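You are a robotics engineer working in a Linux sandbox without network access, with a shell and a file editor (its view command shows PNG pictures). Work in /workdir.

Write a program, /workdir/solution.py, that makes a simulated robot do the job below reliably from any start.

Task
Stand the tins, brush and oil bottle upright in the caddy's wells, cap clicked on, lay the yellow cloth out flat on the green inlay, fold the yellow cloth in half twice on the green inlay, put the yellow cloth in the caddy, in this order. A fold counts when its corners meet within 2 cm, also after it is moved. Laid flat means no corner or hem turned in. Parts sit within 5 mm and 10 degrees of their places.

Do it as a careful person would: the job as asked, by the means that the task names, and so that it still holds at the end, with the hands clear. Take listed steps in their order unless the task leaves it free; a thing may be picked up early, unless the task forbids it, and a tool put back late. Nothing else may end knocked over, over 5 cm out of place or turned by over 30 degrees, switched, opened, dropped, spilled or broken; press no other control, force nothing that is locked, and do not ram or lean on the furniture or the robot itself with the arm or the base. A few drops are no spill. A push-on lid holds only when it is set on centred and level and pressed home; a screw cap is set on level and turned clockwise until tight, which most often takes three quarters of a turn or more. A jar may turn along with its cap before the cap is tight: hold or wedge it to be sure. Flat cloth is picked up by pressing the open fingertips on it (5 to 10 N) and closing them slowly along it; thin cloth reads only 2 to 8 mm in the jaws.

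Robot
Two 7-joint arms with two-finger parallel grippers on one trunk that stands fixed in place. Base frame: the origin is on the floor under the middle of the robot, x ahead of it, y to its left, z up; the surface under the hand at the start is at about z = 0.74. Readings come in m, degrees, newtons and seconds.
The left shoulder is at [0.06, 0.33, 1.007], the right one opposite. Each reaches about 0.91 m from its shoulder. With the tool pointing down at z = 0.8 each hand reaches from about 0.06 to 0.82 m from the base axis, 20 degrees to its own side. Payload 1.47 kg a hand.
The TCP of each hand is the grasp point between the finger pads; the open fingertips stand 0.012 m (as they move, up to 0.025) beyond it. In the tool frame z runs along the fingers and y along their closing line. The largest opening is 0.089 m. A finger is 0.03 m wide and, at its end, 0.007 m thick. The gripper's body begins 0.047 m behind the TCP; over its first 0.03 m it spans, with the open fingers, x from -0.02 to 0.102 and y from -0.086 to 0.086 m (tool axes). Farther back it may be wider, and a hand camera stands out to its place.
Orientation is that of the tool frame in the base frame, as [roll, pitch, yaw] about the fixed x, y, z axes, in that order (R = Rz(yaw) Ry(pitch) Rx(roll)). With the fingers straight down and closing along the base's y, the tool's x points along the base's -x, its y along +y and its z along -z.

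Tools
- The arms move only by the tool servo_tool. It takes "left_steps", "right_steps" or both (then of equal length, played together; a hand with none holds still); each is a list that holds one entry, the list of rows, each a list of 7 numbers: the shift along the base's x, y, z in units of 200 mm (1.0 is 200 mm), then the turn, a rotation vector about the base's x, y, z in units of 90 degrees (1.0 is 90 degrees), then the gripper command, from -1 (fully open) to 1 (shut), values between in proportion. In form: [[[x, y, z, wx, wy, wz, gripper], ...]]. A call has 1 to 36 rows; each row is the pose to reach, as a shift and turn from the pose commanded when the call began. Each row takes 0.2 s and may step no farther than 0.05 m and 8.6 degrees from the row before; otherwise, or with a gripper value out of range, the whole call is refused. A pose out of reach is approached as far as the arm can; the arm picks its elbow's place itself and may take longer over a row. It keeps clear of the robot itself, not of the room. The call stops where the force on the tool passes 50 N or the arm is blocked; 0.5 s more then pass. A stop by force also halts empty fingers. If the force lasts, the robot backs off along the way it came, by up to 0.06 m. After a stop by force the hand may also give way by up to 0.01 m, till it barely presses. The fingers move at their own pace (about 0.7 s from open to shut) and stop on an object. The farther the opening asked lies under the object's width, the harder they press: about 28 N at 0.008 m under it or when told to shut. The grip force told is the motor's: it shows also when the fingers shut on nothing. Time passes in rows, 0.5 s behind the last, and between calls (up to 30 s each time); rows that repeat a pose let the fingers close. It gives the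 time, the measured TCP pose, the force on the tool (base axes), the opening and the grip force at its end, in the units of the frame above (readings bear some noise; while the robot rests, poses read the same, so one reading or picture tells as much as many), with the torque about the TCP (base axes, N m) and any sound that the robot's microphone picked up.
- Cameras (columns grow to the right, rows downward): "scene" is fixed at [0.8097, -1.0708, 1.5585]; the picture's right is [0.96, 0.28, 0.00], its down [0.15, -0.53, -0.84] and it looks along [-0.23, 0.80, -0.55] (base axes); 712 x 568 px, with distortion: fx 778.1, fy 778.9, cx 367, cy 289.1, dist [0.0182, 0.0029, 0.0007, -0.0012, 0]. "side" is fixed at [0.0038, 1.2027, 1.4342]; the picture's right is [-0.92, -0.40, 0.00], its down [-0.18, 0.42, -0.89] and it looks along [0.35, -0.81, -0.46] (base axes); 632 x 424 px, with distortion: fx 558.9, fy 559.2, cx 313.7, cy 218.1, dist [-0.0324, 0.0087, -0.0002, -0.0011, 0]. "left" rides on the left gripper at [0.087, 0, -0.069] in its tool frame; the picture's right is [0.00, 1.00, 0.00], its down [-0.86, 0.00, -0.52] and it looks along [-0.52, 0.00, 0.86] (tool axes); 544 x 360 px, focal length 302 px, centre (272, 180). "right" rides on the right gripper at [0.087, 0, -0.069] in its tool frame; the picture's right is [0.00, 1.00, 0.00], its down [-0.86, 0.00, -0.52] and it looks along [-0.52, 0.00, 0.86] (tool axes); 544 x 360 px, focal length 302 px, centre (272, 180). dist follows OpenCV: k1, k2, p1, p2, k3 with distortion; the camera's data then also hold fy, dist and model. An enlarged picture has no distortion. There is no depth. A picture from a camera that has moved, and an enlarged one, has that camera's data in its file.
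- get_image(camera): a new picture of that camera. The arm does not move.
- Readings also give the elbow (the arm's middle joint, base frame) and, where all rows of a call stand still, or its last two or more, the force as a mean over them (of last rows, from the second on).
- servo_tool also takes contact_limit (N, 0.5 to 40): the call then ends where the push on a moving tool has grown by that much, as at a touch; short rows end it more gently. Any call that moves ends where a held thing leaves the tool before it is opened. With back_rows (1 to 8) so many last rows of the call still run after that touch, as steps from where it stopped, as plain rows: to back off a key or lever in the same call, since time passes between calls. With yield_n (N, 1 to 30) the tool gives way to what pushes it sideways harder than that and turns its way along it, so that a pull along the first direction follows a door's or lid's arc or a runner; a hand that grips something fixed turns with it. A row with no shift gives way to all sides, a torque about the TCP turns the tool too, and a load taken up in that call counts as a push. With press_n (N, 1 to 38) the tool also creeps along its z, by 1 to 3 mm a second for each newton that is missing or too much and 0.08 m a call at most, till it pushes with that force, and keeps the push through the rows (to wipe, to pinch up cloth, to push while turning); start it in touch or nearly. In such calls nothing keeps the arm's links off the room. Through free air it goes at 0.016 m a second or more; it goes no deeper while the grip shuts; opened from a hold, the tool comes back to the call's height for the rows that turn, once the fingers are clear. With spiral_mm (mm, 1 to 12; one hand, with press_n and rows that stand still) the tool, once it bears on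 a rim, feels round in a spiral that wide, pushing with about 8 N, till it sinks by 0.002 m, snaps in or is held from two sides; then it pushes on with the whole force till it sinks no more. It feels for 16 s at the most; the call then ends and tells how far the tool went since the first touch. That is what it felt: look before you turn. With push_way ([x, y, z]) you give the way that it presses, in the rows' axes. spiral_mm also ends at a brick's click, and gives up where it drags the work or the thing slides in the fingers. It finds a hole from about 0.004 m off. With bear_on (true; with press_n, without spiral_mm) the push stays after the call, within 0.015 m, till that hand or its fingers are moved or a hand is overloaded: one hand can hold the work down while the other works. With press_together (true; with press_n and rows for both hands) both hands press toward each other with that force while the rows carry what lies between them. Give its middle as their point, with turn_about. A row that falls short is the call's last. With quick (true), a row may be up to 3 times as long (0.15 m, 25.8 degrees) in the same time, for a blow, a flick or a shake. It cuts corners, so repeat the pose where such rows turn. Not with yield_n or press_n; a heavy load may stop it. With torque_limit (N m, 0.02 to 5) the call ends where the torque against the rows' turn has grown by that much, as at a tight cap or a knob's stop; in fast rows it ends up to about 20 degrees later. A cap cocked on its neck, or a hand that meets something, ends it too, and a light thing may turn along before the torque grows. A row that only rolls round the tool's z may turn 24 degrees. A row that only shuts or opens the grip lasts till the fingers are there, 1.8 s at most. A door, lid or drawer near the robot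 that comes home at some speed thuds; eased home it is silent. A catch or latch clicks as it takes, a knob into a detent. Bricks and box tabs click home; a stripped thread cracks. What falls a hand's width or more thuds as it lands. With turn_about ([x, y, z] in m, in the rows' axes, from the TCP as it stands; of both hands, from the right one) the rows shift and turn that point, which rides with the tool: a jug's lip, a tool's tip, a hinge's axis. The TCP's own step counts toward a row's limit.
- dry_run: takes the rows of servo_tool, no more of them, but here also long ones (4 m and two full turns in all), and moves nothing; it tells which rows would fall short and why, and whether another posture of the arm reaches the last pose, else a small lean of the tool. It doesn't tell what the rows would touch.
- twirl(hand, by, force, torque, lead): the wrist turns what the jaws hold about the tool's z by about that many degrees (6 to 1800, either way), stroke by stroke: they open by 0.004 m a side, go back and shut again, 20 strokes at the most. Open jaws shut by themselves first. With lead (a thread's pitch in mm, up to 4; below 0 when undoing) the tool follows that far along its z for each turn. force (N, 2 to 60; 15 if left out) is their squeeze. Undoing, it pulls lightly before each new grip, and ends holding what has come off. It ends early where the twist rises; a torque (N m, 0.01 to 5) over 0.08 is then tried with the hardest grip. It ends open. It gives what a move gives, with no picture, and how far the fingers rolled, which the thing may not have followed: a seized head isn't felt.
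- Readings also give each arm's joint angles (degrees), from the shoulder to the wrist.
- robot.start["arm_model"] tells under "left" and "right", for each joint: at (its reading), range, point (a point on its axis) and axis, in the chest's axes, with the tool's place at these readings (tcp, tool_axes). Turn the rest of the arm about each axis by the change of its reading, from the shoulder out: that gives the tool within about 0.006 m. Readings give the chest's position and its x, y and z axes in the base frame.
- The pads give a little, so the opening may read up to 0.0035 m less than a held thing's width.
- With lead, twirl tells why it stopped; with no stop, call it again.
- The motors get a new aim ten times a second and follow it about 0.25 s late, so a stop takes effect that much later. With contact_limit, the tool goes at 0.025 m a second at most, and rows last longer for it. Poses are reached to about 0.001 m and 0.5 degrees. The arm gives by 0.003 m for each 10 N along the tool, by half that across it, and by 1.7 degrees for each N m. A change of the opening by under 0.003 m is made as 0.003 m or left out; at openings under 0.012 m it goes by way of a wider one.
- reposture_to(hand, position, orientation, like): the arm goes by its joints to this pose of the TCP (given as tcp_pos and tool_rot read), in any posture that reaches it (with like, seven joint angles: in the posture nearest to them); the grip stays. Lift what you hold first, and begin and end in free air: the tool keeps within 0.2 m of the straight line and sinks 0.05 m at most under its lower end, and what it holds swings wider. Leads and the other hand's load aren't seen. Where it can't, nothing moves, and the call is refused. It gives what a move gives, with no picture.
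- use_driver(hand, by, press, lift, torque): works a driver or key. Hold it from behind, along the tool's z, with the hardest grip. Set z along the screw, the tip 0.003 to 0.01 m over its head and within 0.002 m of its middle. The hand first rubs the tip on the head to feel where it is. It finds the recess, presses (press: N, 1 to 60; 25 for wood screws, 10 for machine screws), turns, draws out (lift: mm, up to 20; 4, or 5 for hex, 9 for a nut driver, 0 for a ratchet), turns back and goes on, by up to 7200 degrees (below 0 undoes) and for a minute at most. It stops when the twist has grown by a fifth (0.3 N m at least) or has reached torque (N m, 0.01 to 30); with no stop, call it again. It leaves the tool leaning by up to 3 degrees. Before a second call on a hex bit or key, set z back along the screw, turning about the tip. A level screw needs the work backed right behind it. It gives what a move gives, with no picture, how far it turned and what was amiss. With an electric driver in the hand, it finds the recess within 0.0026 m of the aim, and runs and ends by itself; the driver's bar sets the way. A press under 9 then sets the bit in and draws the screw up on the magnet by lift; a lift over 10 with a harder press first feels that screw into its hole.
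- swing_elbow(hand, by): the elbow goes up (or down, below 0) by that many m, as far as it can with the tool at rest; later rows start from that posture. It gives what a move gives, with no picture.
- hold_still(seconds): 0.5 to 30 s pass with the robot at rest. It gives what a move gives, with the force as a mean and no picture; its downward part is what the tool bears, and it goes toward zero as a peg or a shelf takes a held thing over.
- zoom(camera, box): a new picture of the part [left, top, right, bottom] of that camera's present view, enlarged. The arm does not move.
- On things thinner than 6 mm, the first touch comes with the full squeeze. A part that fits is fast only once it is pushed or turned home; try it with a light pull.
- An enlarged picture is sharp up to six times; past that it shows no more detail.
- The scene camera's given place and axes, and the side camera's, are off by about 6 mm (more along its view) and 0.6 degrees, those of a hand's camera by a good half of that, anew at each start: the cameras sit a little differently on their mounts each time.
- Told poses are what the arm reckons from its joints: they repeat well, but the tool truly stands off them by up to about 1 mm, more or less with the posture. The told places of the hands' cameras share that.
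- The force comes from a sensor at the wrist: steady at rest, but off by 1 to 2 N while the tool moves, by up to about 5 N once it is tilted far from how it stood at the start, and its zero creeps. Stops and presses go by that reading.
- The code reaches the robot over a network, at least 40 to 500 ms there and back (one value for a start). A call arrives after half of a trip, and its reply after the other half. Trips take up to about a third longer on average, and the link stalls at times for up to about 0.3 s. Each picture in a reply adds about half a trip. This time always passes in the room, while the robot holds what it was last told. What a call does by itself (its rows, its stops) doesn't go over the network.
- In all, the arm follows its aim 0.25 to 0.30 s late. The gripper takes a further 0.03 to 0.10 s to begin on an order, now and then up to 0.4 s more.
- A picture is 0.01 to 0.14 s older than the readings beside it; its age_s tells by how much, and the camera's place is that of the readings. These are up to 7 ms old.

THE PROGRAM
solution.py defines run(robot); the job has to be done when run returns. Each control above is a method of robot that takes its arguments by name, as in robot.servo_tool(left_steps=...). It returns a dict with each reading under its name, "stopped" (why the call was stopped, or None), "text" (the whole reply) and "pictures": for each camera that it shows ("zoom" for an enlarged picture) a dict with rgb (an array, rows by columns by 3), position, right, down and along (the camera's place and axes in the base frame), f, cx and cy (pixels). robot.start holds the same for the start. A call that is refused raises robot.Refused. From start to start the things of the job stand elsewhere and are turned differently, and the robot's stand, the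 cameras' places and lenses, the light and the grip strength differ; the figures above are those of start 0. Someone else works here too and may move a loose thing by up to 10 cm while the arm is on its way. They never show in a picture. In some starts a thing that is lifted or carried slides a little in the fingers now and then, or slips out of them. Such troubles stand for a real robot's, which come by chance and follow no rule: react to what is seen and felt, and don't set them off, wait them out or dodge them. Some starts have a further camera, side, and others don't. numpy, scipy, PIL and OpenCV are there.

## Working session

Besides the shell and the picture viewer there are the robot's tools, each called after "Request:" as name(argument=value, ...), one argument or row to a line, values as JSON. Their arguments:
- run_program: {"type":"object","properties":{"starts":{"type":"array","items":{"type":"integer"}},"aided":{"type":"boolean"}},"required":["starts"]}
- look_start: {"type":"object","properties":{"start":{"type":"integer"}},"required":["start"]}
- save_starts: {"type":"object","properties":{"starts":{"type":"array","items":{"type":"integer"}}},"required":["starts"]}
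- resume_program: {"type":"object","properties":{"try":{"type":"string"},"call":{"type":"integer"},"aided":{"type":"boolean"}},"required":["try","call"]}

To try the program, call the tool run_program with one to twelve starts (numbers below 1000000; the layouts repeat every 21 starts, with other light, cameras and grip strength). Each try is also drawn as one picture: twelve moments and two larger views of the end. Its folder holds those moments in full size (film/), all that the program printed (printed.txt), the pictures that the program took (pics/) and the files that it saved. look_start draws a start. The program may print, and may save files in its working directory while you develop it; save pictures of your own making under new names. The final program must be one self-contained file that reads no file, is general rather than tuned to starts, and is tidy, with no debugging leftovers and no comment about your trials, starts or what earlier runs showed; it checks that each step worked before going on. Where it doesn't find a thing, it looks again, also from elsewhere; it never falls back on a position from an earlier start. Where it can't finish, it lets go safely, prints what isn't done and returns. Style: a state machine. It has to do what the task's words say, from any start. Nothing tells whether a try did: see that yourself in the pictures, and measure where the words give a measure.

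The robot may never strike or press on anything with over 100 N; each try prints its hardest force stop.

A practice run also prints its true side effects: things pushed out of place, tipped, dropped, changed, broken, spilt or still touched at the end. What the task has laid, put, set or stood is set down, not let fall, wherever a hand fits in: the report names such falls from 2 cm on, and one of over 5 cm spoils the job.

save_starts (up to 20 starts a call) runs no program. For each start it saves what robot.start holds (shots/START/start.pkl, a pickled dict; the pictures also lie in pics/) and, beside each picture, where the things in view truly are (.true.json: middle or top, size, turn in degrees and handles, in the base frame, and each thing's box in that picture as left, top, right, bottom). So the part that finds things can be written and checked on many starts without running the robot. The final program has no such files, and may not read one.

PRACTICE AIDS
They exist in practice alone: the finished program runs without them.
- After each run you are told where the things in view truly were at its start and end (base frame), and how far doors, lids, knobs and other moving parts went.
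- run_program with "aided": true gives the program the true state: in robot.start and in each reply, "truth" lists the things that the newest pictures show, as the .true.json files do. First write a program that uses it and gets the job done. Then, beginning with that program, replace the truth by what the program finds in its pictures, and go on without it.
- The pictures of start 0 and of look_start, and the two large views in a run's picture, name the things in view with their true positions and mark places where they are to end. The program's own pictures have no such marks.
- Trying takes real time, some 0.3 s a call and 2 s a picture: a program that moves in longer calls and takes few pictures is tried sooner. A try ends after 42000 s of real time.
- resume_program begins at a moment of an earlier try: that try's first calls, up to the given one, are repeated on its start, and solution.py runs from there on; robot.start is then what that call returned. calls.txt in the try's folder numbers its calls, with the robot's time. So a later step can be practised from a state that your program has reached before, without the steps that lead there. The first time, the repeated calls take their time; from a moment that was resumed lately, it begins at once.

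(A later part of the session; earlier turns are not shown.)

View /workdir/dev/a.png

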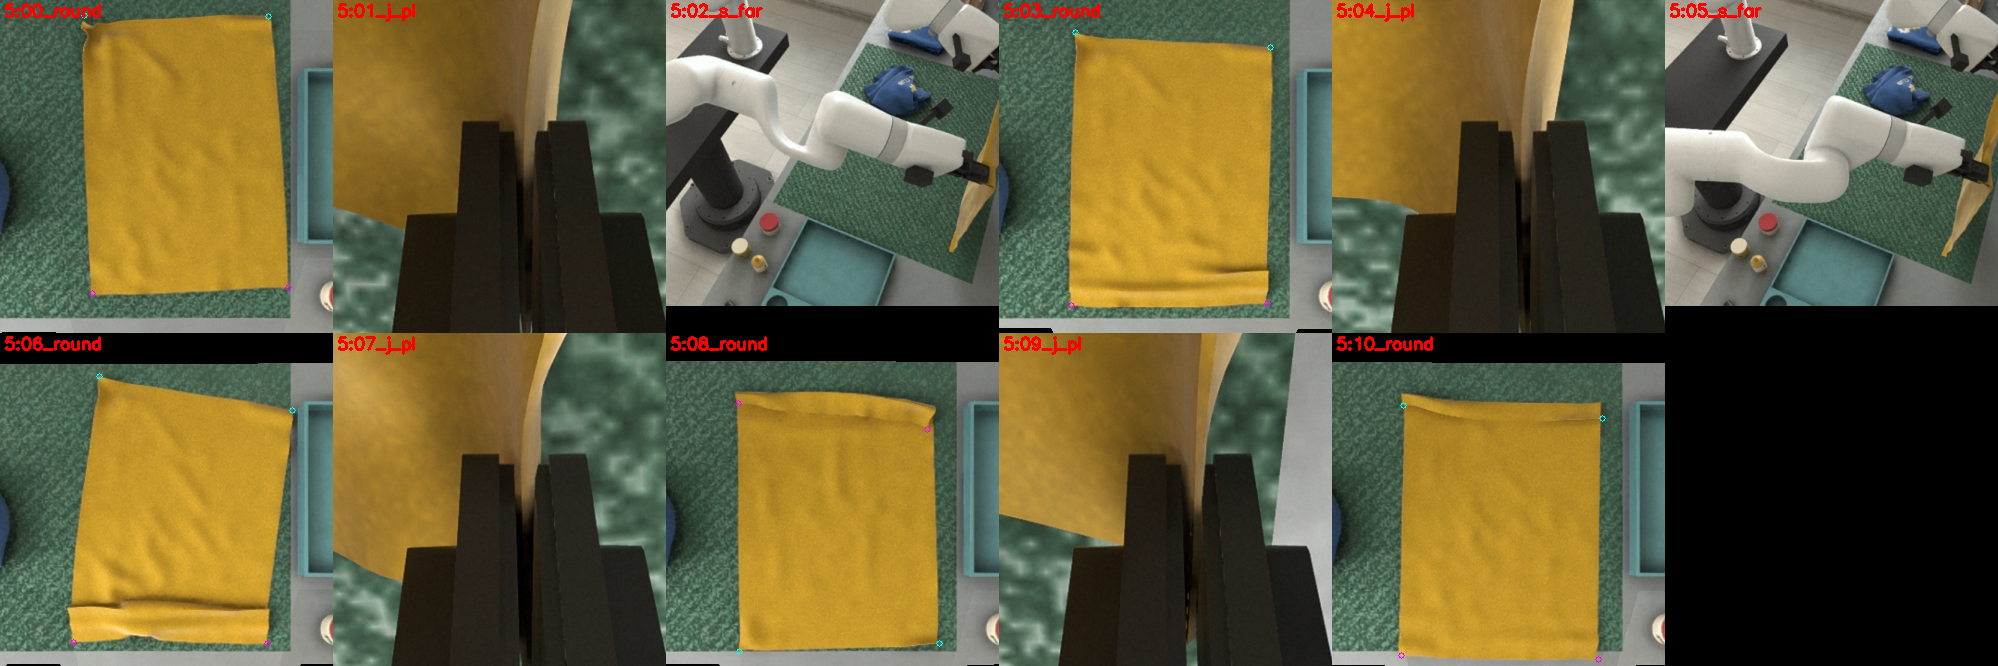

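```bash
cd /workdir && ls && wc -l src/*.py dev/*.py && cat src/10_motion.py
```

```text
dev
pics
runs
shots
solution.py
src
start0
   292 src/10_motion.py
   209 src/20_camera.py
    76 src/30_edges.py
   158 src/40_shapes.py
   149 src/50_room.py
   107 src/55_scout.py
   113 src/60_grips.py
   248 src/65_stower.py
   108 src/70_cloth.py
   314 src/75_folder.py
   107 src/90_job.py
   115 dev/base0.py
   122 dev/cloth1.py
    48 dev/debug.py
    34 dev/e1.py
    28 dev/e2.py
    26 dev/e3.py
    11 dev/e4.py
    21 dev/e5.py
    43 dev/e6.py
    22 dev/e7.py
    40 dev/e8.py
    17 dev/env.py
    28 dev/fitcaddy.py
    30 dev/kv.py
    30 dev/l1.py
    24 dev/l2.py
    19 dev/l3.py
    22 dev/l4.py
    47 dev/l5.py
     8 dev/l6.py
    35 dev/l7.py
    14 dev/lab0.py
    15 dev/sheet.py
    12 dev/t1.py
    18 dev/t10.py
     3 dev/t11.py
    13 dev/t12.py
    39 dev/t2.py
    38 dev/t3.py
    23 dev/t4.py
    33 dev/t5.py
    31 dev/t6.py
    18 dev/t7.py
    21 dev/t8.py
     8 dev/t9.py
    25 dev/tops.py
     8 dev/truth.py
  2970 total
import collections
import functools
import itertools

import cv2
import numpy as np
from scipy import ndimage
from scipy.spatial.transform import Rotation

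# ----------------------------------------------------------------------------
# Geometry of the robot
#
# A hand pose is the vector [x, y, z, face, lean_x, lean_y, opening]: the TCP,
# the azimuth of the camera's side of the hand, the lean of the fingers from
# straight down (degrees, toward where they point) and the jaws' opening.
# ----------------------------------------------------------------------------

HANDS = ("left", "right")
SIDE = {"left": 1, "right": -1}
SHOULDER = {h: np.array([0.06, 0.33 * SIDE[h], 1.007]) for h in HANDS}
WIDE = 0.089
PAD = 0.0147
REACH = 0.632
UP = np.array([0.0, 0.0, 1.0])
CAMERA_MOUNT = np.array([0.087, 0.0, -0.069])


class Trouble(Exception):
    """A step did not work out; the state machine decides what comes next."""


def norm(v):
    return float(np.linalg.norm(v))


def unit(v):
    v = np.asarray(v, float)
    return v / (np.linalg.norm(v) + 1e-12)


def heading(degrees):
    return np.array([np.cos(np.radians(degrees)), np.sin(np.radians(degrees))])


def azimuth(v):
    return float(np.degrees(np.arctan2(v[1], v[0])))


def wrap(degrees, period=360.0):
    return (degrees + period / 2) % period - period / 2


def across(v):
    return np.array([-v[1], v[0]])


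def at(xy, z):
    return np.array([xy[0], xy[1], z], float)


def pose(p, face=0.0, lean=(0.0, 0.0), opening=WIDE):
    """A hand pose. A single number as lean tips the fingers toward the camera's side."""
    if np.isscalar(lean):
        lean = lean * heading(face)
    return np.array([p[0], p[1], p[2], face, lean[0], lean[1], opening], float)


def moved(q, by=(0.0, 0.0, 0.0), z=None, opening=None):
    q = np.array(q, float)
    q[:3] += by
    if z is not None:
        q[2] = z
    if opening is not None:
        q[6] = opening
    return q


def lean_matrix(lean):
    return Rotation.from_rotvec([lean[1], -lean[0], 0.0], degrees=True).as_matrix()


def axes(q):
    """The tool's axes (columns) in the base frame."""
    c, s = heading(q[3])
    return lean_matrix(q[4:6]) @ np.array([[c, s, 0.0], [s, -c, 0.0], [0.0, 0.0, -1.0]])


def face_and_lean(frame, near):
    z = frame[:, 2]
    lean = unit(z[:2]) * np.degrees(np.arccos(np.clip(-z[2], -1, 1)))
    face = azimuth(lean_matrix(lean).T @ frame[:, 0])
    return near + wrap(face - near), lean


def outward(hand, p):
    return azimuth(np.asarray(p)[:2] - SHOULDER[hand][:2])


def wrist(hand, q):
    z = axes(q)[:, 2]
    flange = q[:3] - 0.247 * z
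    d = at(heading(outward(hand, flange)), -0.15)
    return flange - 0.076 * unit(d - (d @ z) * z)


def in_reach(hand, q):
    return (norm(wrist(hand, q) - SHOULDER[hand]) < REACH
            and abs(q[3] - outward(hand, q)) < 160)


def tip_length(opening):
    """How far the fingertips stand beyond the TCP."""
    return 0.025 - 0.0131 * ((opening - 0.017) / 0.072) ** 2


def by_tip(hand, tip, face, lean=(0.0, 0.0)):
    """The pose that has the shut fingertips at a point, leaned on away from the shoulder until it is in reach."""
    q = pose(tip, face, lean, 0.0)
    while True:
        q[:3] = tip - tip_length(0.0) * axes(q)[:, 2]
        if norm(wrist(hand, q) - SHOULDER[hand]) < REACH - 0.004 or norm(q[4:6]) > 80:
            return q
        q[4:6] += heading(outward(hand, tip))


@functools.lru_cache(maxsize=256)
def hand_model(opening):
    """Spheres (x, y, z, radius in the tool's axes) that trace the fingers and cover the rest of the hand."""
    half, tip = opening / 2, tip_length(opening)
    parts = []
    for s in (-1, 1):
        for back, thick in ((0, 0.007), (0.011, 0.01), (0.023, 0.013), (0.036, 0.016)):
            parts += [(x, s * (half + y), tip - back, 0) for x in (-PAD, -PAD / 2, 0, PAD / 2, PAD) for y in (0, thick)]
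        parts += [(0, s * (half + 0.016), tip - 0.05, 0.016), (0, s * (half + 0.026), -0.062, 0.019),
                  (0, s * 0.022, -0.077, 0.03), (0, s * 0.015, -0.115, 0.04)]
    parts += [(0, 0, -z, 0.048) for z in (0.16, 0.2, 0.24, 0.28)]
    parts += [(*CAMERA_MOUNT, 0.02), (0.06, 0, -0.1, 0.014), (-0.053, 0, -0.112, 0.03)]
    return np.array(parts)


def hand_spheres(q):
    model = hand_model(round(q[6], 3))
    return q[:3] + model[:, :3] @ axes(q).T, model[:, 3]


def lowest(q):
    centres, radii = hand_spheres(q)
    return (centres[:, 2] - radii).min()


def strain(hand, q):
    """How awkward a pose is for the arm; infinite if it is out of reach."""
    if not in_reach(hand, q):
        return np.inf
    span = norm(wrist(hand, q) - SHOULDER[hand])
    back = -q[4:6] @ heading(outward(hand, q))
    return (max(0, span - 0.57) * 15 + max(0, 0.33 - span) * 15 + max(0, back) / 25
            + max(0, abs(q[3] - outward(hand, q)) - 120) / 40)


def pose_of(hand, p, frame, opening):
    face, lean = face_and_lean(frame, outward(hand, p))
    return pose(p, face, lean, opening)


def arm_spheres(hand, q):
    """The hand and the forearm, with the elbow taken to be up."""
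    centres, radii = hand_spheres(q)
    w = wrist(hand, q)
    span = min(norm(w - SHOULDER[hand]), 0.645)
    along = unit(w - SHOULDER[hand])
    a = (span ** 2 + 0.298 ** 2 - 0.351 ** 2) / (2 * span)
    elbow = SHOULDER[hand] + a * along + np.sqrt(max(0.298 ** 2 - a ** 2, 0)) * unit(UP - along[2] * along)
    forearm = np.linspace(w, elbow, 8)
    return np.vstack([centres, forearm]), np.concatenate([radii, np.full(8, 0.055)])


def gap_between(a, b):
    distance = np.linalg.norm(a[0][:, None] - b[0][None], axis=2)
    return float((distance - a[1][:, None] - b[1][None]).min())


def arms_gap(left, right):
    return gap_between(arm_spheres("left", left), arm_spheres("right", right))


class Arms:
    """Moves the hands along straight pieces between poses and keeps the last readings."""

    def __init__(self, robot):
        self.robot = robot
        self.readings = robot.start
        self.snaps = 0
        self.opening = {h: 0.0 if robot.start[h + "_finger_force"] > 4 else robot.start[h + "_width"]
                        for h in HANDS}

    def call(self, name, **arguments):
        try:
            reply = getattr(self.robot, name)(**arguments)
        except self.robot.Refused as refusal:
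            raise Trouble(f"{name} was refused: {refusal}") from None
        if "left_tcp_pos" in reply:
            self.readings = reply
            self.snaps += any("heard" in line and "snap" in line for line in reply["text"].splitlines())
        return reply

    def read(self, hand, name):
        return np.array(self.readings[f"{hand}_{name}"], float)

    def width(self, hand):
        return float(self.read(hand, "width"))

    def force(self, hand):
        return self.read(hand, "wrist_force")

    def frame(self, hand):
        return Rotation.from_euler("xyz", self.read(hand, "tool_rot"), degrees=True).as_matrix()

    def pose(self, hand):
        p = self.read(hand, "tcp_pos")
        roll = self.read(hand, "joint angles")[6]
        near = azimuth(p - self.read(hand, "elbow")) + SIDE[hand] * roll
        face, lean = face_and_lean(self.frame(hand), near)
        return pose(p, face, lean, self.opening[hand])

    def rows(self, ways, step, turn):
        """Cuts the ways of one or both hands into rows that they play together."""
        last = {h: self.pose(h) for h in ways}
        rows = {h: [] for h in ways}
        for goals in zip(*ways.values()):
            count = 1
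            for h, q in zip(ways, goals):
                d = q - last[h]
                count = max(count, int(np.ceil(norm(d[:3]) / step)),
                            int(np.ceil((abs(d[3]) + norm(d[4:6])) / turn)))
            for h, q in zip(ways, goals):
                rows[h] += [last[h] + (q - last[h]) * k / count for k in range(1, count + 1)]
                last[h] = q
        return rows

    def steps(self, hand, rows):
        """The rows in the servo's units; each turn is told the way round that follows on from the last."""
        p, frame = self.read(hand, "tcp_pos"), self.frame(hand)
        steps, last = [], np.zeros(3)
        for q in rows:
            turn = Rotation.from_matrix(axes(q) @ frame.T).as_rotvec(degrees=True)
            last = min(turn, turn - 360 * unit(turn), key=lambda t: norm(t - last))
            steps.append([float(v) for v in (*(q[:3] - p) / 0.2, *last / 90, np.clip(1 - 2 * q[6] / WIDE, -1, 1))])
        return [steps]

    def move(self, ways, step=0.045, turn=7.0, **options):
        """Plays ways ({hand: [poses]}); returns why it was stopped, or None."""
        rows = self.rows(ways, step, turn)
        total, done = len(next(iter(rows.values()))), 0
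        while done < total:
            count = min(36, total - done)
            for h in rows:
                start = self.pose(h)
                swing = [abs(q[3] - start[3]) + norm(q[4:6] - start[4:6]) for q in rows[h][done:done + count]]
                count = min([count] + [max(k, 1) for k, s in enumerate(swing) if s > 125])
            part = {h: rows[h][done:done + count] for h in rows}
            reply = self.call("servo_tool", **{h + "_steps": self.steps(h, part[h]) for h in part}, **options)
            for h in part:
                self.opening[h] = part[h][-1][6]
            done += count
            if reply["stopped"]:
                return reply["stopped"]
            if done < total and any(norm(self.read(h, "tcp_pos") - part[h][-1][:3]) > 0.004 for h in part):
                if any(norm(self.read(h, "tcp_pos") - part[h][-1][:3]) > 0.03 for h in part):
                    return "fell short"
                rows, done = self.rows({h: rows[h][done:] for h in rows}, step * 1.02, turn * 1.02), 0
                total = len(next(iter(rows.values())))
        return None

    def go(self, ways, slack=0.012, **options):
        """A move through free air that has to arrive."""
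        stopped = self.move(ways, **options)
        for h, way in ways.items():
            q = self.pose(h)
            if norm(q[:3] - way[-1][:3]) > slack or norm(q[3:6] - way[-1][3:6]) > 8:
                raise Trouble(f"the {h} hand did not arrive ({stopped or 'out of reach'})")

    def can_follow(self, hand, way):
        """Whether the robot's own check finds all of the way in reach."""
        for coarse in (1, 1.5, 2, 3):
            rows = self.rows({hand: way}, 0.1 * coarse, 25 * coarse)[hand]
            if len(rows) <= 36:
                break
        return "every row is in reach" in self.call("dry_run", **{hand + "_steps": self.steps(hand, rows)})["text"]

    def shift(self, hand, by=(0.0, 0.0, 0.0), opening=None, **options):
        return self.move({hand: [moved(self.pose(hand), by, opening=opening)]}, **options)
```

```bash
cd /workdir && cat src/70_cloth.py src/75_folder.py
```

```text
# ----------------------------------------------------------------------------
# Seeing the inlay and the cloth
# ----------------------------------------------------------------------------

LONG, SHORT = 0.41, 0.3
Corner = collections.namedtuple("Corner", "tip sides sharp")


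class Inlay:
    """The green inlay: its corner nearest to the robot's right, and the lane on it that is free of other things."""

    def __init__(self, near, right, left, others):
        self.near, self.right, self.left, self.others = near, right, left, others

    @classmethod
    def find(cls, view, table):
        plan = Plan((0.15, -0.5), (1.1, 0.7), 0.002)
        points = plan.points(table)
        seen = view.sees(points)
        green, yellow = (view.sample(view.colours[name], points) > 0.5 for name in ("green", "yellow"))
        found = pieces(opened(closed(green, 3), 4), 15000)
        if not found:
            return None
        edges = []
        for mask, valid in ((found[0], seen & ~yellow), (found[0].T, (seen & ~yellow).T)):
            first, lines = mask.argmax(0), np.arange(mask.shape[1])
            bordered = (first > 5) & valid[first - 5, lines]
            if bordered.sum() < 40:
                return None
            edges.append(np.percentile(first[bordered], 15) - 1.5)
        near, right = plan.place(edges)
        ahead, aside = points[..., 0] - near, points[..., 1] - right
        lane = (ahead > 0.01) & (ahead < 0.5) & (aside > SHORT) & (aside < 0.6)
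        others = points[opened(lane & seen & ~found[0] & ~closed(yellow, 3), 6)]
        return cls(near, right, others[:, 1].min(initial=right + 0.6), others[::150] + 0.02 * UP)

    def middle(self, span):
        """The y along which a cloth of this width is laid."""
        return min(self.right + 0.035 + span / 2, (self.right + self.left) / 2)

    def clearance(self, centres, radii):
        return gap_between((centres, radii), (self.others, np.full(len(self.others), 0.02))) if len(self.others) else 1.0


class Sheet:
    """The cloth as it is seen from above: its outline on the table, and the corners of that outline."""

    def __init__(self, plan, picture, mask, whole):
        self.plan, self.picture, self.mask, self.whole = plan, picture, mask, whole
        self.area = mask.sum() * plan.cell ** 2
        self.middle = plan.place(np.argwhere(mask).mean(0))
        border = ndimage.gaussian_filter1d(plan.place(outline(mask)), 1.5, axis=0, mode="wrap")
        run = np.concatenate([[0], np.cumsum(np.linalg.norm(np.roll(border, -1, 0) - border, axis=1))])
        marks = np.arange(0, run[-1], 0.001)
        self.border = np.stack([np.interp(marks, run[:-1], c, period=run[-1]) for c in border.T], 1)

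    @classmethod
    def find(cls, views, plan, level):
        """The largest yellow patch; each picture fills in what those before it do not show."""
        picture, seen = np.zeros((*plan.shape, 3), np.uint8), np.zeros(plan.shape, bool)
        for view in views:
            laid, valid = plan.lay(view, level)
            picture[valid & ~seen] = np.clip(laid * (view.grey.mean() / view.grey), 0, 255)[valid & ~seen]
            seen |= valid
        r, g, b, _ = shares(picture)
        found = pieces(opened((r - b > 0.22) & (r > g) & (r - g < 0.25) & seen, 1), 0.006 / plan.cell ** 2)
        if not found:
            return None
        mask = ndimage.binary_fill_holes(found[0])
        return cls(plan, picture, mask, not (mask & ~ndimage.binary_erosion(seen, iterations=5)).any())

    def corners(self):
        """The outline's outward bends; `sharp` (0 to 1) tells how much each is like one of the cloth's own."""
        border, found = self.border, []
        back, on = np.roll(border, 18, 0) - border, np.roll(border, -18, 0) - border
        cosine = (back * on).sum(1) / np.linalg.norm(back, axis=1) / np.linalg.norm(on, axis=1)
        outer = self.plan.value(self.mask, border + (back + on) / 3) > 0.5
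        peaks = (cosine == ndimage.maximum_filter1d(cosine, 25, mode="wrap")) & (cosine > -0.88) & outer
        for k in np.flatnonzero(peaks):
            runs = [border[(k + s * np.arange(5, 27)) % len(border)] for s in (-1, 1)]
            sides = np.array([unit(run[11:].mean(0) - run[:11].mean(0)) for run in runs])
            normals = np.array([across(side) for side in sides])
            feet = np.array([run.mean(0) for run in runs])
            tip = np.linalg.lstsq(normals, (normals * feet).sum(1), rcond=None)[0]
            angle = np.degrees(np.arccos(np.clip(sides[0] @ sides[1], -1, 1)))
            blunt = np.linalg.norm(border - tip, axis=1).min()
            sharp = ramp(angle, 120, 100) * ramp(angle, 20, 70) * ramp(blunt, 0.009, 0.004)
            found.append(Corner(tip if blunt < 0.004 else border[k], sides, float(sharp)))
        return found

    def box(self):
        """The corners of the smallest rectangle round the outline: near right, near left, far left, far right."""
        points = cv2.boxPoints(cv2.minAreaRect((1000 * self.border).astype(np.float32))) / 1000
        return np.array(sorted(points, key=lambda p: (225 + 45 - azimuth(p - points.mean(0))) % 360), float)

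    @property
    def size(self):
        """The box's lengths away from the robot and across."""
        return np.array([norm(self.box[3] - self.box[0]), norm(self.box[1] - self.box[0])])

    @property
    def tips(self):
        """The outline's corners that are nearest to those of the box."""
        return [min(self.corners, key=lambda c: norm(c.tip - p)) for p in self.box]


# ----------------------------------------------------------------------------
# Handling the cloth
# ----------------------------------------------------------------------------

# Where the cloth is pinched, and the azimuth along which the jaws had best close.
Pinch = collections.namedtuple("Pinch", "point way opening")
P = dict(w=0.046, a=0.015, b=0.012, press=7, depth=0.06, slide=0.045, rows=8, h=0.004, mode='edge', wf=0.044, w2=0.07, af=0.018, press2=12, press3=12, inner=0.035, outer=-0.01, stay=1, lift=0.07, pre=1)


def pinching(pinch, level, face, lean):
    """The pose whose fingertips rest on both sides of the pinch's point."""
    q = pose((0, 0, 0), face, lean, pinch.opening)
    heel = -PAD * np.clip(lean / 8, -1, 1)
    q[:3] = at(pinch.point, level) - axes(q) @ [heel, 0, tip_length(pinch.opening)]
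    q[:2] += 0.008 * np.clip(lean / 15, -1, 1) * heading(face) * -1
    return q


def tip_of(q):
    return q[:3] + tip_length(q[6]) * axes(q)[:, 2]


class Folder:
    def __init__(self, scout):
        self.scout, self.arms, self.eyes, self.room = scout, scout.arms, scout.eyes, scout.room
        self.inlay = None
        self.missed = []

    # Looking

    def overview(self, xy):
        view = self.scout.view_of("left", at(xy, self.room.table), 0.48, (0, -8, -16, -24), (0,))
        if view is None:
            raise Trouble("the left hand cannot look at the inlay")
        return view

    def find_inlay(self):
        for x, y in ((-0.09, 0.3), (-0.15, 0.2), (0.0, 0.35)):
            self.inlay = Inlay.find(self.overview(self.room.caddy.top[:2] + (x, y)), self.room.table)
            if self.inlay:
                log('   inlay', self.inlay.near, self.inlay.right, self.inlay.left, len(self.inlay.others), TRUTH.get('green inlayT'))
                return
        raise Trouble("the inlay was not found")

    def look(self, tag=''):
        """The cloth as it lies now, from as many places as it takes to see all of it."""
        inlay, level = self.inlay, self.room.table + 0.002
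        plan = Plan((inlay.near - 0.1, inlay.right - 0.3), (inlay.near + 0.62, inlay.right + 0.6), 0.001)
        self.scout.travel({"left": viewing((inlay.near + 0.16, inlay.right + 0.18, level), 0.48), "right": Scout.PARKED["right"]})
        views = []
        for x, y in ((0.16, 0.18), (0.05, 0.18), (0.3, 0.18), (0.2, -0.02)):
            views.append(self.overview((inlay.near + x, inlay.right + y)))
            sheet = Sheet.find(views, plan, level)
            if sheet and sheet.whole:
                break
        if sheet is None:
            raise Trouble("the cloth was not found")
        if len(views) == 1:
            low, high = sheet.border.min(0) - 0.015, sheet.border.max(0) + 0.015
            views.insert(0, self.eyes.zoom("left", views[0], np.array([at(low, level), at(high, level)])))
            sheet = Sheet.find(views, plan, level) or sheet
        logcloth(tag); keep(tag, [bare(v) for v in views], (inlay.near, inlay.right))
        log('   sheet', round(sheet.area, 4), sheet.size.round(3), (sheet.box - [inlay.near, inlay.right]).round(3).tolist(), [round(c.sharp, 1) for c in sheet.tips])
        return sheet

    def snap(self, tag):
        v = self.eyes.look('scene')
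        pts = np.array([[self.inlay.near + x, self.inlay.right + y, z] for x in (-0.1, 0.42) for y in (0, 0.38) for z in (0.7, 1.1)])
        keep('s_' + tag, [bare(v)], (self.inlay.near, self.inlay.right)); logcloth(tag)
        log('      tips', [tip_of(self.arms.pose(h)).round(4).tolist() for h in HANDS], [self.arms.width(h) for h in HANDS])

    # Pinching and letting go

    def stances(self, hand, pinch, turn=0.0, square=False):
        """Poses for a pinch with their costs, cheapest first; the hand has to be free to turn on by `turn`."""
        found, out = [], outward(hand, pinch.point)
        for off, side in itertools.product((0,) if square else (0, 15, -15, 30, -30, 45, -45, 60, -60, 75, -75), (90, -90)):
            face = out + wrap(pinch.way + off + side - out)
            for lean in (0, 6, -6, 12, -12, 18, 24, 30, 36, 42, 48):
                q = pinching(pinch, self.room.table, face, lean)
                if abs(face - out) < 165 and abs(face + turn - out) < 160 and in_reach(hand, q) and in_reach(hand, moved(q, 0.1 * UP)):
                    centres, radii = hand_spheres(moved(q, 0.004 * UP))
                    if min(self.room.clearance(centres, radii), self.inlay.clearance(centres, radii)) > 0.0035:
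                        found.append((abs(off) / 25 + abs(lean) / 20 + abs(face + turn / 2 - out) / 300, q))
        return sorted(found, key=lambda f: f[0])[:30]

    def pair(self, pinches, turn=0.0, square=False):
        """The best poses for two pinches, {hand: pinch}, that keep the arms apart: (cost, {hand: pose})."""
        options = [[(cost, q, arm_spheres(h, q)) for cost, q in self.stances(h, pinches[h], turn, square)] for h in HANDS]
        best = (np.inf, None)
        for (a, left, first), (b, right, second) in sorted(itertools.product(*options), key=lambda o: o[0][0] + o[1][0]):
            if a + b >= best[0]:
                break
            gap = gap_between(first, second)
            cost = a + b + 20 * max(0, 0.04 - gap)
            if gap > 0.015 and cost < best[0]:
                best = (cost, {"left": left, "right": right})
        return best

    def holds(self, hand):
        return 0.0012 < self.arms.width(hand) < 0.02

    def pinch(self, poses, press=7, drift=np.zeros(3), lift=0.025):
        """Presses the open fingertips on the cloth, shuts them slowly and lifts it a little."""
        arms, down = self.arms, [0, 0, -1]
        self.scout.travel({h: moved(q, 0.03 * UP) for h, q in poses.items()})
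        arms.go({h: [moved(q, 0.008 * UP)] for h, q in poses.items()}, step=0.012)
        if P['pre']:
            arms.move({h: [arms.pose(h)] * 2 for h in poses}, press_n=press, push_way=down)
        shut = list(np.linspace(0, 1, P['rows'] + 1)) + [1, 1]
        arms.move({h: [moved(arms.pose(h), share * drift, opening=q[6] * (1 - share)) for share in shut]
                   for h, q in poses.items()}, press_n=press, push_way=down)
        w = [arms.width(h) for h in poses]
        arms.move({h: [arms.pose(h)] * 3 for h in poses}, press_n=3, push_way=down)
        w2 = [arms.width(h) for h in poses]
        arms.move({h: [moved(arms.pose(h), share * lift * UP) for share in (0.4, 1)] for h in poses})
        log('   PINCH', press, w, w2, [arms.width(h) for h in poses], [q[3:].round(3).tolist() for q in poses.values()])
        return all(self.holds(h) for h in poses)

    def resting(self, hand, q, height, by=(0.0, 0.0), opening=0.0, level=None):
        """The pose with its tips shifted, and its lowest point at a height over the table."""
        level = (level or self.room.table) + height
        q = moved(by_tip(hand, at(tip_of(q)[:2] + by, level + 0.003), q[3], q[4:6]), opening=opening)
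        return moved(q, UP * (level - lowest(q)))

    def let_go(self, outwards, height, slide, level=None):
        """Opens the jaws just over the table and strokes the pinched bit outward with them."""
        arms, ways = self.arms, {}
        for h, way in outwards.items():
            q = arms.pose(h)
            stroke = [self.resting(h, q, height, share * slide * np.array(way), 0.02, level) for share in (0.33, 0.67, 1)]
            ways[h] = [moved(q, opening=0.014)] + stroke + [moved(stroke[-1], 0.05 * UP)]
        arms.move({h: way[:1] for h, way in ways.items()})
        arms.move({h: way[1:] for h, way in ways.items()})

    def set_down(self, hands=HANDS):
        """Lowers whatever the hands hold onto the inlay, where they are, and lets go."""
        self.arms.move({h: [self.resting(h, self.arms.pose(h), 0.01)] for h in hands}, step=0.02)
        self.let_go({h: (0, 0) for h in hands}, 0.01, 0)

    def jaws(self, tag, hands=HANDS):
        for h in hands:
            q = self.arms.pose(h); v = self.eyes.view(h, {**self.arms.call('zoom', camera=h, box=[181, 170, 363, 290])['pictures']['zoom']})
            keep('j_' + tag + h[0], [bare(v)], (0, 0))

    # Spreading

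    def corner_pinch(self, corner, toward):
        """A pinch in a corner that closes square to its side that leads toward another corner."""
        inward = unit(corner.sides.sum(0))
        along, other = sorted(corner.sides, key=lambda side: -side @ unit(toward - corner.tip))
        if corner.sharp > 0.5 and abs(along @ other) < 0.35:
            return Pinch(corner.tip + P['a'] * along + P['b'] * other, azimuth(across(along)), P['w'])
        return Pinch(corner.tip + 0.022 * inward, azimuth(inward), 0.046)

    def choose(self, sheet):
        """The two corners to lift, the cloth's own that end a short side if they show: their poses, and the turn."""
        options = []
        for a, b in itertools.permutations(sheet.corners, 2):
            span, line = norm(a.tip - b.tip), unit(a.tip - b.tip)
            turn = wrap(90 - azimuth(line))
            if span > 0.12 and abs(turn) < 115:
                own = min(a.sharp, b.sharp)
                edge = own * ramp(min((a.sides @ -line).max(), (b.sides @ line).max()), 0.9, 0.96)
                ahead = (sheet.middle - a.tip) @ across(line) > 0
                score = (1.5 * (a.sharp + b.sharp) + own + 5 * min(span, 0.3) - 3 * own * (span > LONG + 0.025)
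                         + edge * (1.5 + 0.7 * ahead + 2 * (abs(span - SHORT) < 0.03))
                         - sum(0.8 for p in self.missed for c in (a, b) if norm(p - c.tip) < 0.035))
                options.append((score, a, b, turn))
        best = (-np.inf, None)
        for score, a, b, turn in sorted(options, key=lambda o: -o[0])[:25]:
            if score > best[0]:
                cost, poses = self.pair({"left": self.corner_pinch(a, b.tip), "right": self.corner_pinch(b, a.tip)}, turn)
                best = max(best, (score - 0.4 * cost, (poses, turn, a, b)), key=lambda o: o[0])
        if best[1] is None:
            raise Trouble("no two corners of the cloth can be reached")
        log('   choose', round(best[0], 2), round(best[1][1]), [(c.tip.round(3).tolist(), round(c.sharp, 2)) for c in best[1][2:]])
        return best[1][:2]

    def held(self, faces, x, height, span, y=None):
        y = y or self.inlay.middle(span + 0.03)
        return {h: by_tip(h, np.array([self.inlay.near + x, y + SIDE[h] * span / 2, self.room.table + height]), faces[h])
                for h in HANDS}

    def follow(self, way, **options):
        self.arms.go({h: [poses[h] for poses in way] for h in way[0]}, **options)
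        if not all(self.holds(h) for h in way[0]):
            raise Trouble("the cloth has slipped out")

    def draw_on(self, faces, span, hang, end, height):
        """Lets the hanging cloth down before the table's edge and draws it over that onto the inlay."""
        held = functools.partial(self.held, faces, span=span)
        low = max(hang - P['depth'], 0.07)
        self.follow([held(-0.06, hang + 0.04)] + [held(-0.06, low)] * 3)
        logtips(self, 'hang')
        last = {h: self.resting(h, q, height) for h, q in held(end, 0.0).items()}
        self.follow([held(0.25 * end, 0.6 * low), held(0.7 * end, 0.045), held(end - 0.025, 0.02), last], step=0.03)

    def spread(self, sheet):
        """Lifts the cloth by two corners, pulls it taut and draws it over the table's edge onto the inlay."""
        arms, inlay = self.arms, self.inlay
        poses, turn = self.choose(sheet)
        if not self.pinch(poses):
            self.missed += [tip_of(q)[:2] for h, q in poses.items() if not self.holds(h)]
            self.set_down()
            return
        self.missed = []
        faces = {h: q[3] + turn for h, q in poses.items()}
        span = np.clip(norm(tip_of(poses["left"]) - tip_of(poses["right"])) - 0.025, 0.19, 0.38)
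        self.follow([{h: moved(arms.pose(h), 0.07 * UP) for h in HANDS}, self.held(faces, 0.15, 0.3, span), self.held(faces, 0.06, 0.44, span)])
        arms.move({h: [moved(arms.pose(h), (0, SIDE[h] * (0.48 - span) / 2, 0))] for h in HANDS}, step=0.02, contact_limit=3)
        taut = norm(tip_of(arms.pose("left")) - tip_of(arms.pose("right")))
        log('   TAUT', taut, arms.force('left'), arms.force('right'))
        self.jaws('taut')
        span = min(taut - 0.005, inlay.left - inlay.right - 0.035)
        hang = LONG - 0.022 if span < 0.32 else SHORT - 0.022 if taut < 0.41 else 0.25
        self.follow([self.held(faces, 0.06, 0.44, span), self.held(faces, -0.06, 0.44, span)])
        self.draw_on(faces, span, hang, 0.008 + max(hang, 0.29), 0.004)
        logtips(self, 'laid')
        self.let_go({h: (1, 0) for h in HANDS}, P['h'], P['slide'])

    def is_flat(self, sheet):
        tips = np.array([c.tip for c in sheet.tips])
        return (sheet.area > 0.95 * LONG * SHORT and min(c.sharp for c in sheet.tips) > 0.6
                and np.linalg.norm(tips - sheet.box, axis=1).max() < 0.02 and sheet.size[0] > sheet.size[1])

    # Folding

    def fold(self, ends, length, opening, press, steer):
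        """Pinches up the cloth at both ends of a line, so that its halves hang together, and draws them
        over the table's edge onto the inlay; with `steer`, on round a bend until the fold faces the caddy."""
        options = []
        for a, b in (ends, ends[::-1]):
            line = unit(a - b)
            turn = wrap(90 - azimuth(line))
            if abs(turn) < 115:
                pinches = {"left": Pinch(a - P['af'] * line, azimuth(across(line)), opening),
                           "right": Pinch(b + P['af'] * line, azimuth(across(line)), opening)}
                options.append((*self.pair(pinches, turn, square=True), turn))
        _, poses, turn = min(options, key=lambda o: o[0])
        if poses is None:
            raise Trouble("the line to be folded along cannot be reached")
        if not self.pinch(poses, press):
            self.set_down()
            return False
        logtips(self, 'pinched'); self.jaws('fold')
        inlay, table, hang = self.inlay, self.room.table, length / 2 - opening / 2
        tips = {h: tip_of(self.arms.pose(h)) for h in HANDS}
        middle = sum(tips.values())[:2] / 2

        def held(xy, height, by):
            spin = turning(np.radians(by) * UP)
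            return {h: by_tip(h, at(xy + (spin @ (tips[h] - at(middle, 0)))[:2], table + height), poses[h][3] + by,
                              (spin @ at(poses[h][4:6], 0))[:2]) for h in HANDS}

        y = inlay.right + 0.27 if steer else inlay.middle(SHORT)
        before, low = np.array([inlay.near - 0.06, y]), max(hang - 0.06, 0.06)
        self.follow([held(middle, hang + 0.03, 0)]
                    + [held(middle + share * (before - middle), hang + 0.03, share * turn) for share in np.linspace(0, 1, 6)]
                    + [held(before, low, turn)] * 3, step=0.025)
        logtips(self, 'hang')
        over = inlay.near - 0.02 + hang
        way = [held((inlay.near + 0.2 * hang, y), 0.6 * low, turn), held((over, y), 0.025, turn)]
        if steer:
            radius, x = 0.1, self.room.caddy.tray()[0]
            centre = np.array([over + 0.03, y - radius])
            way += [held(centre + radius * heading(90 - a), 0.02, turn - a) for a in range(0, 91, 15)]
            end, turn = (x, np.clip(0, inlay.right + 0.06, inlay.right + 0.09)), turn - 90
        else:
            end = (over + 0.05, y)
        last = held(end, 0.015, turn)
        self.follow(way + [last, {h: self.resting(h, q, 0.008) for h, q in last.items()}], step=0.02)
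        logtips(self, 'folded')
        self.let_go({h: (0, -1) if steer else (1, 0) for h in HANDS}, 0.012, 0.02)
        return True

    def fold_first(self, sheet):
        near_right, near_left, far_left, far_right = sheet.box
        return self.fold(((near_left + far_left) / 2, (near_right + far_right) / 2), LONG, P['wf'], 7, False)

    def fold_second(self, sheet):
        near_right, near_left, far_left, far_right = sheet.box
        return self.fold(((near_left + near_right) / 2, (far_left + far_right) / 2), SHORT, P['w2'], P['press2'], True)

    # Putting it away

    def stow(self, sheet):
        """Takes the folded cloth by the middle of its spine and draws it over the caddy's side into the tray."""
        arms, caddy, table = self.arms, self.room.caddy, self.room.table
        near_right, near_left, far_left, far_right = sheet.box
        spine = (near_right + far_right) / 2
        way = unit((near_left + far_left) / 2 - spine)
        turn = wrap(caddy.yaw + 90 - azimuth(way))
        self.scout.park("left")
        q = self.stances("right", Pinch(spine + (P['inner'] + P['outer']) / 2 * way, azimuth(way), P['inner'] - P['outer']), turn, True)[0][1]
        if not self.pinch({"right": q}, P['press3'], at(P['stay'] * way * q[6] / 2, 0), 0.012):
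            self.set_down(("right",))
            return False
        self.jaws('spine', ('right',)); logtips(self, 'spine')
        lean = (turning(np.radians(turn) * UP) @ at(q[4:6], 0))[:2]

        def over(y, height):
            return {"right": by_tip("right", at(caddy.point(0, y), table + height), q[3] + turn, lean)}

        self.follow([over(0.16, P['lift']), over(0.06, P['lift']), over(0.0, P['lift'] - 0.01), over(-0.025, 0.025), over(-0.028, 0.016)], step=0.015)
        self.let_go({"right": (0, 0)}, 0.01, 0.0, caddy.tray()[2])
        return True


def logtips(self, tag):
    self.arms.call('zoom', camera='scene', box=[150, 100, 550, 500]); logcloth(tag)
    log('      tips', [tip_of(self.arms.pose(h)).round(4).tolist() for h in HANDS], [self.arms.width(h) for h in HANDS])
```

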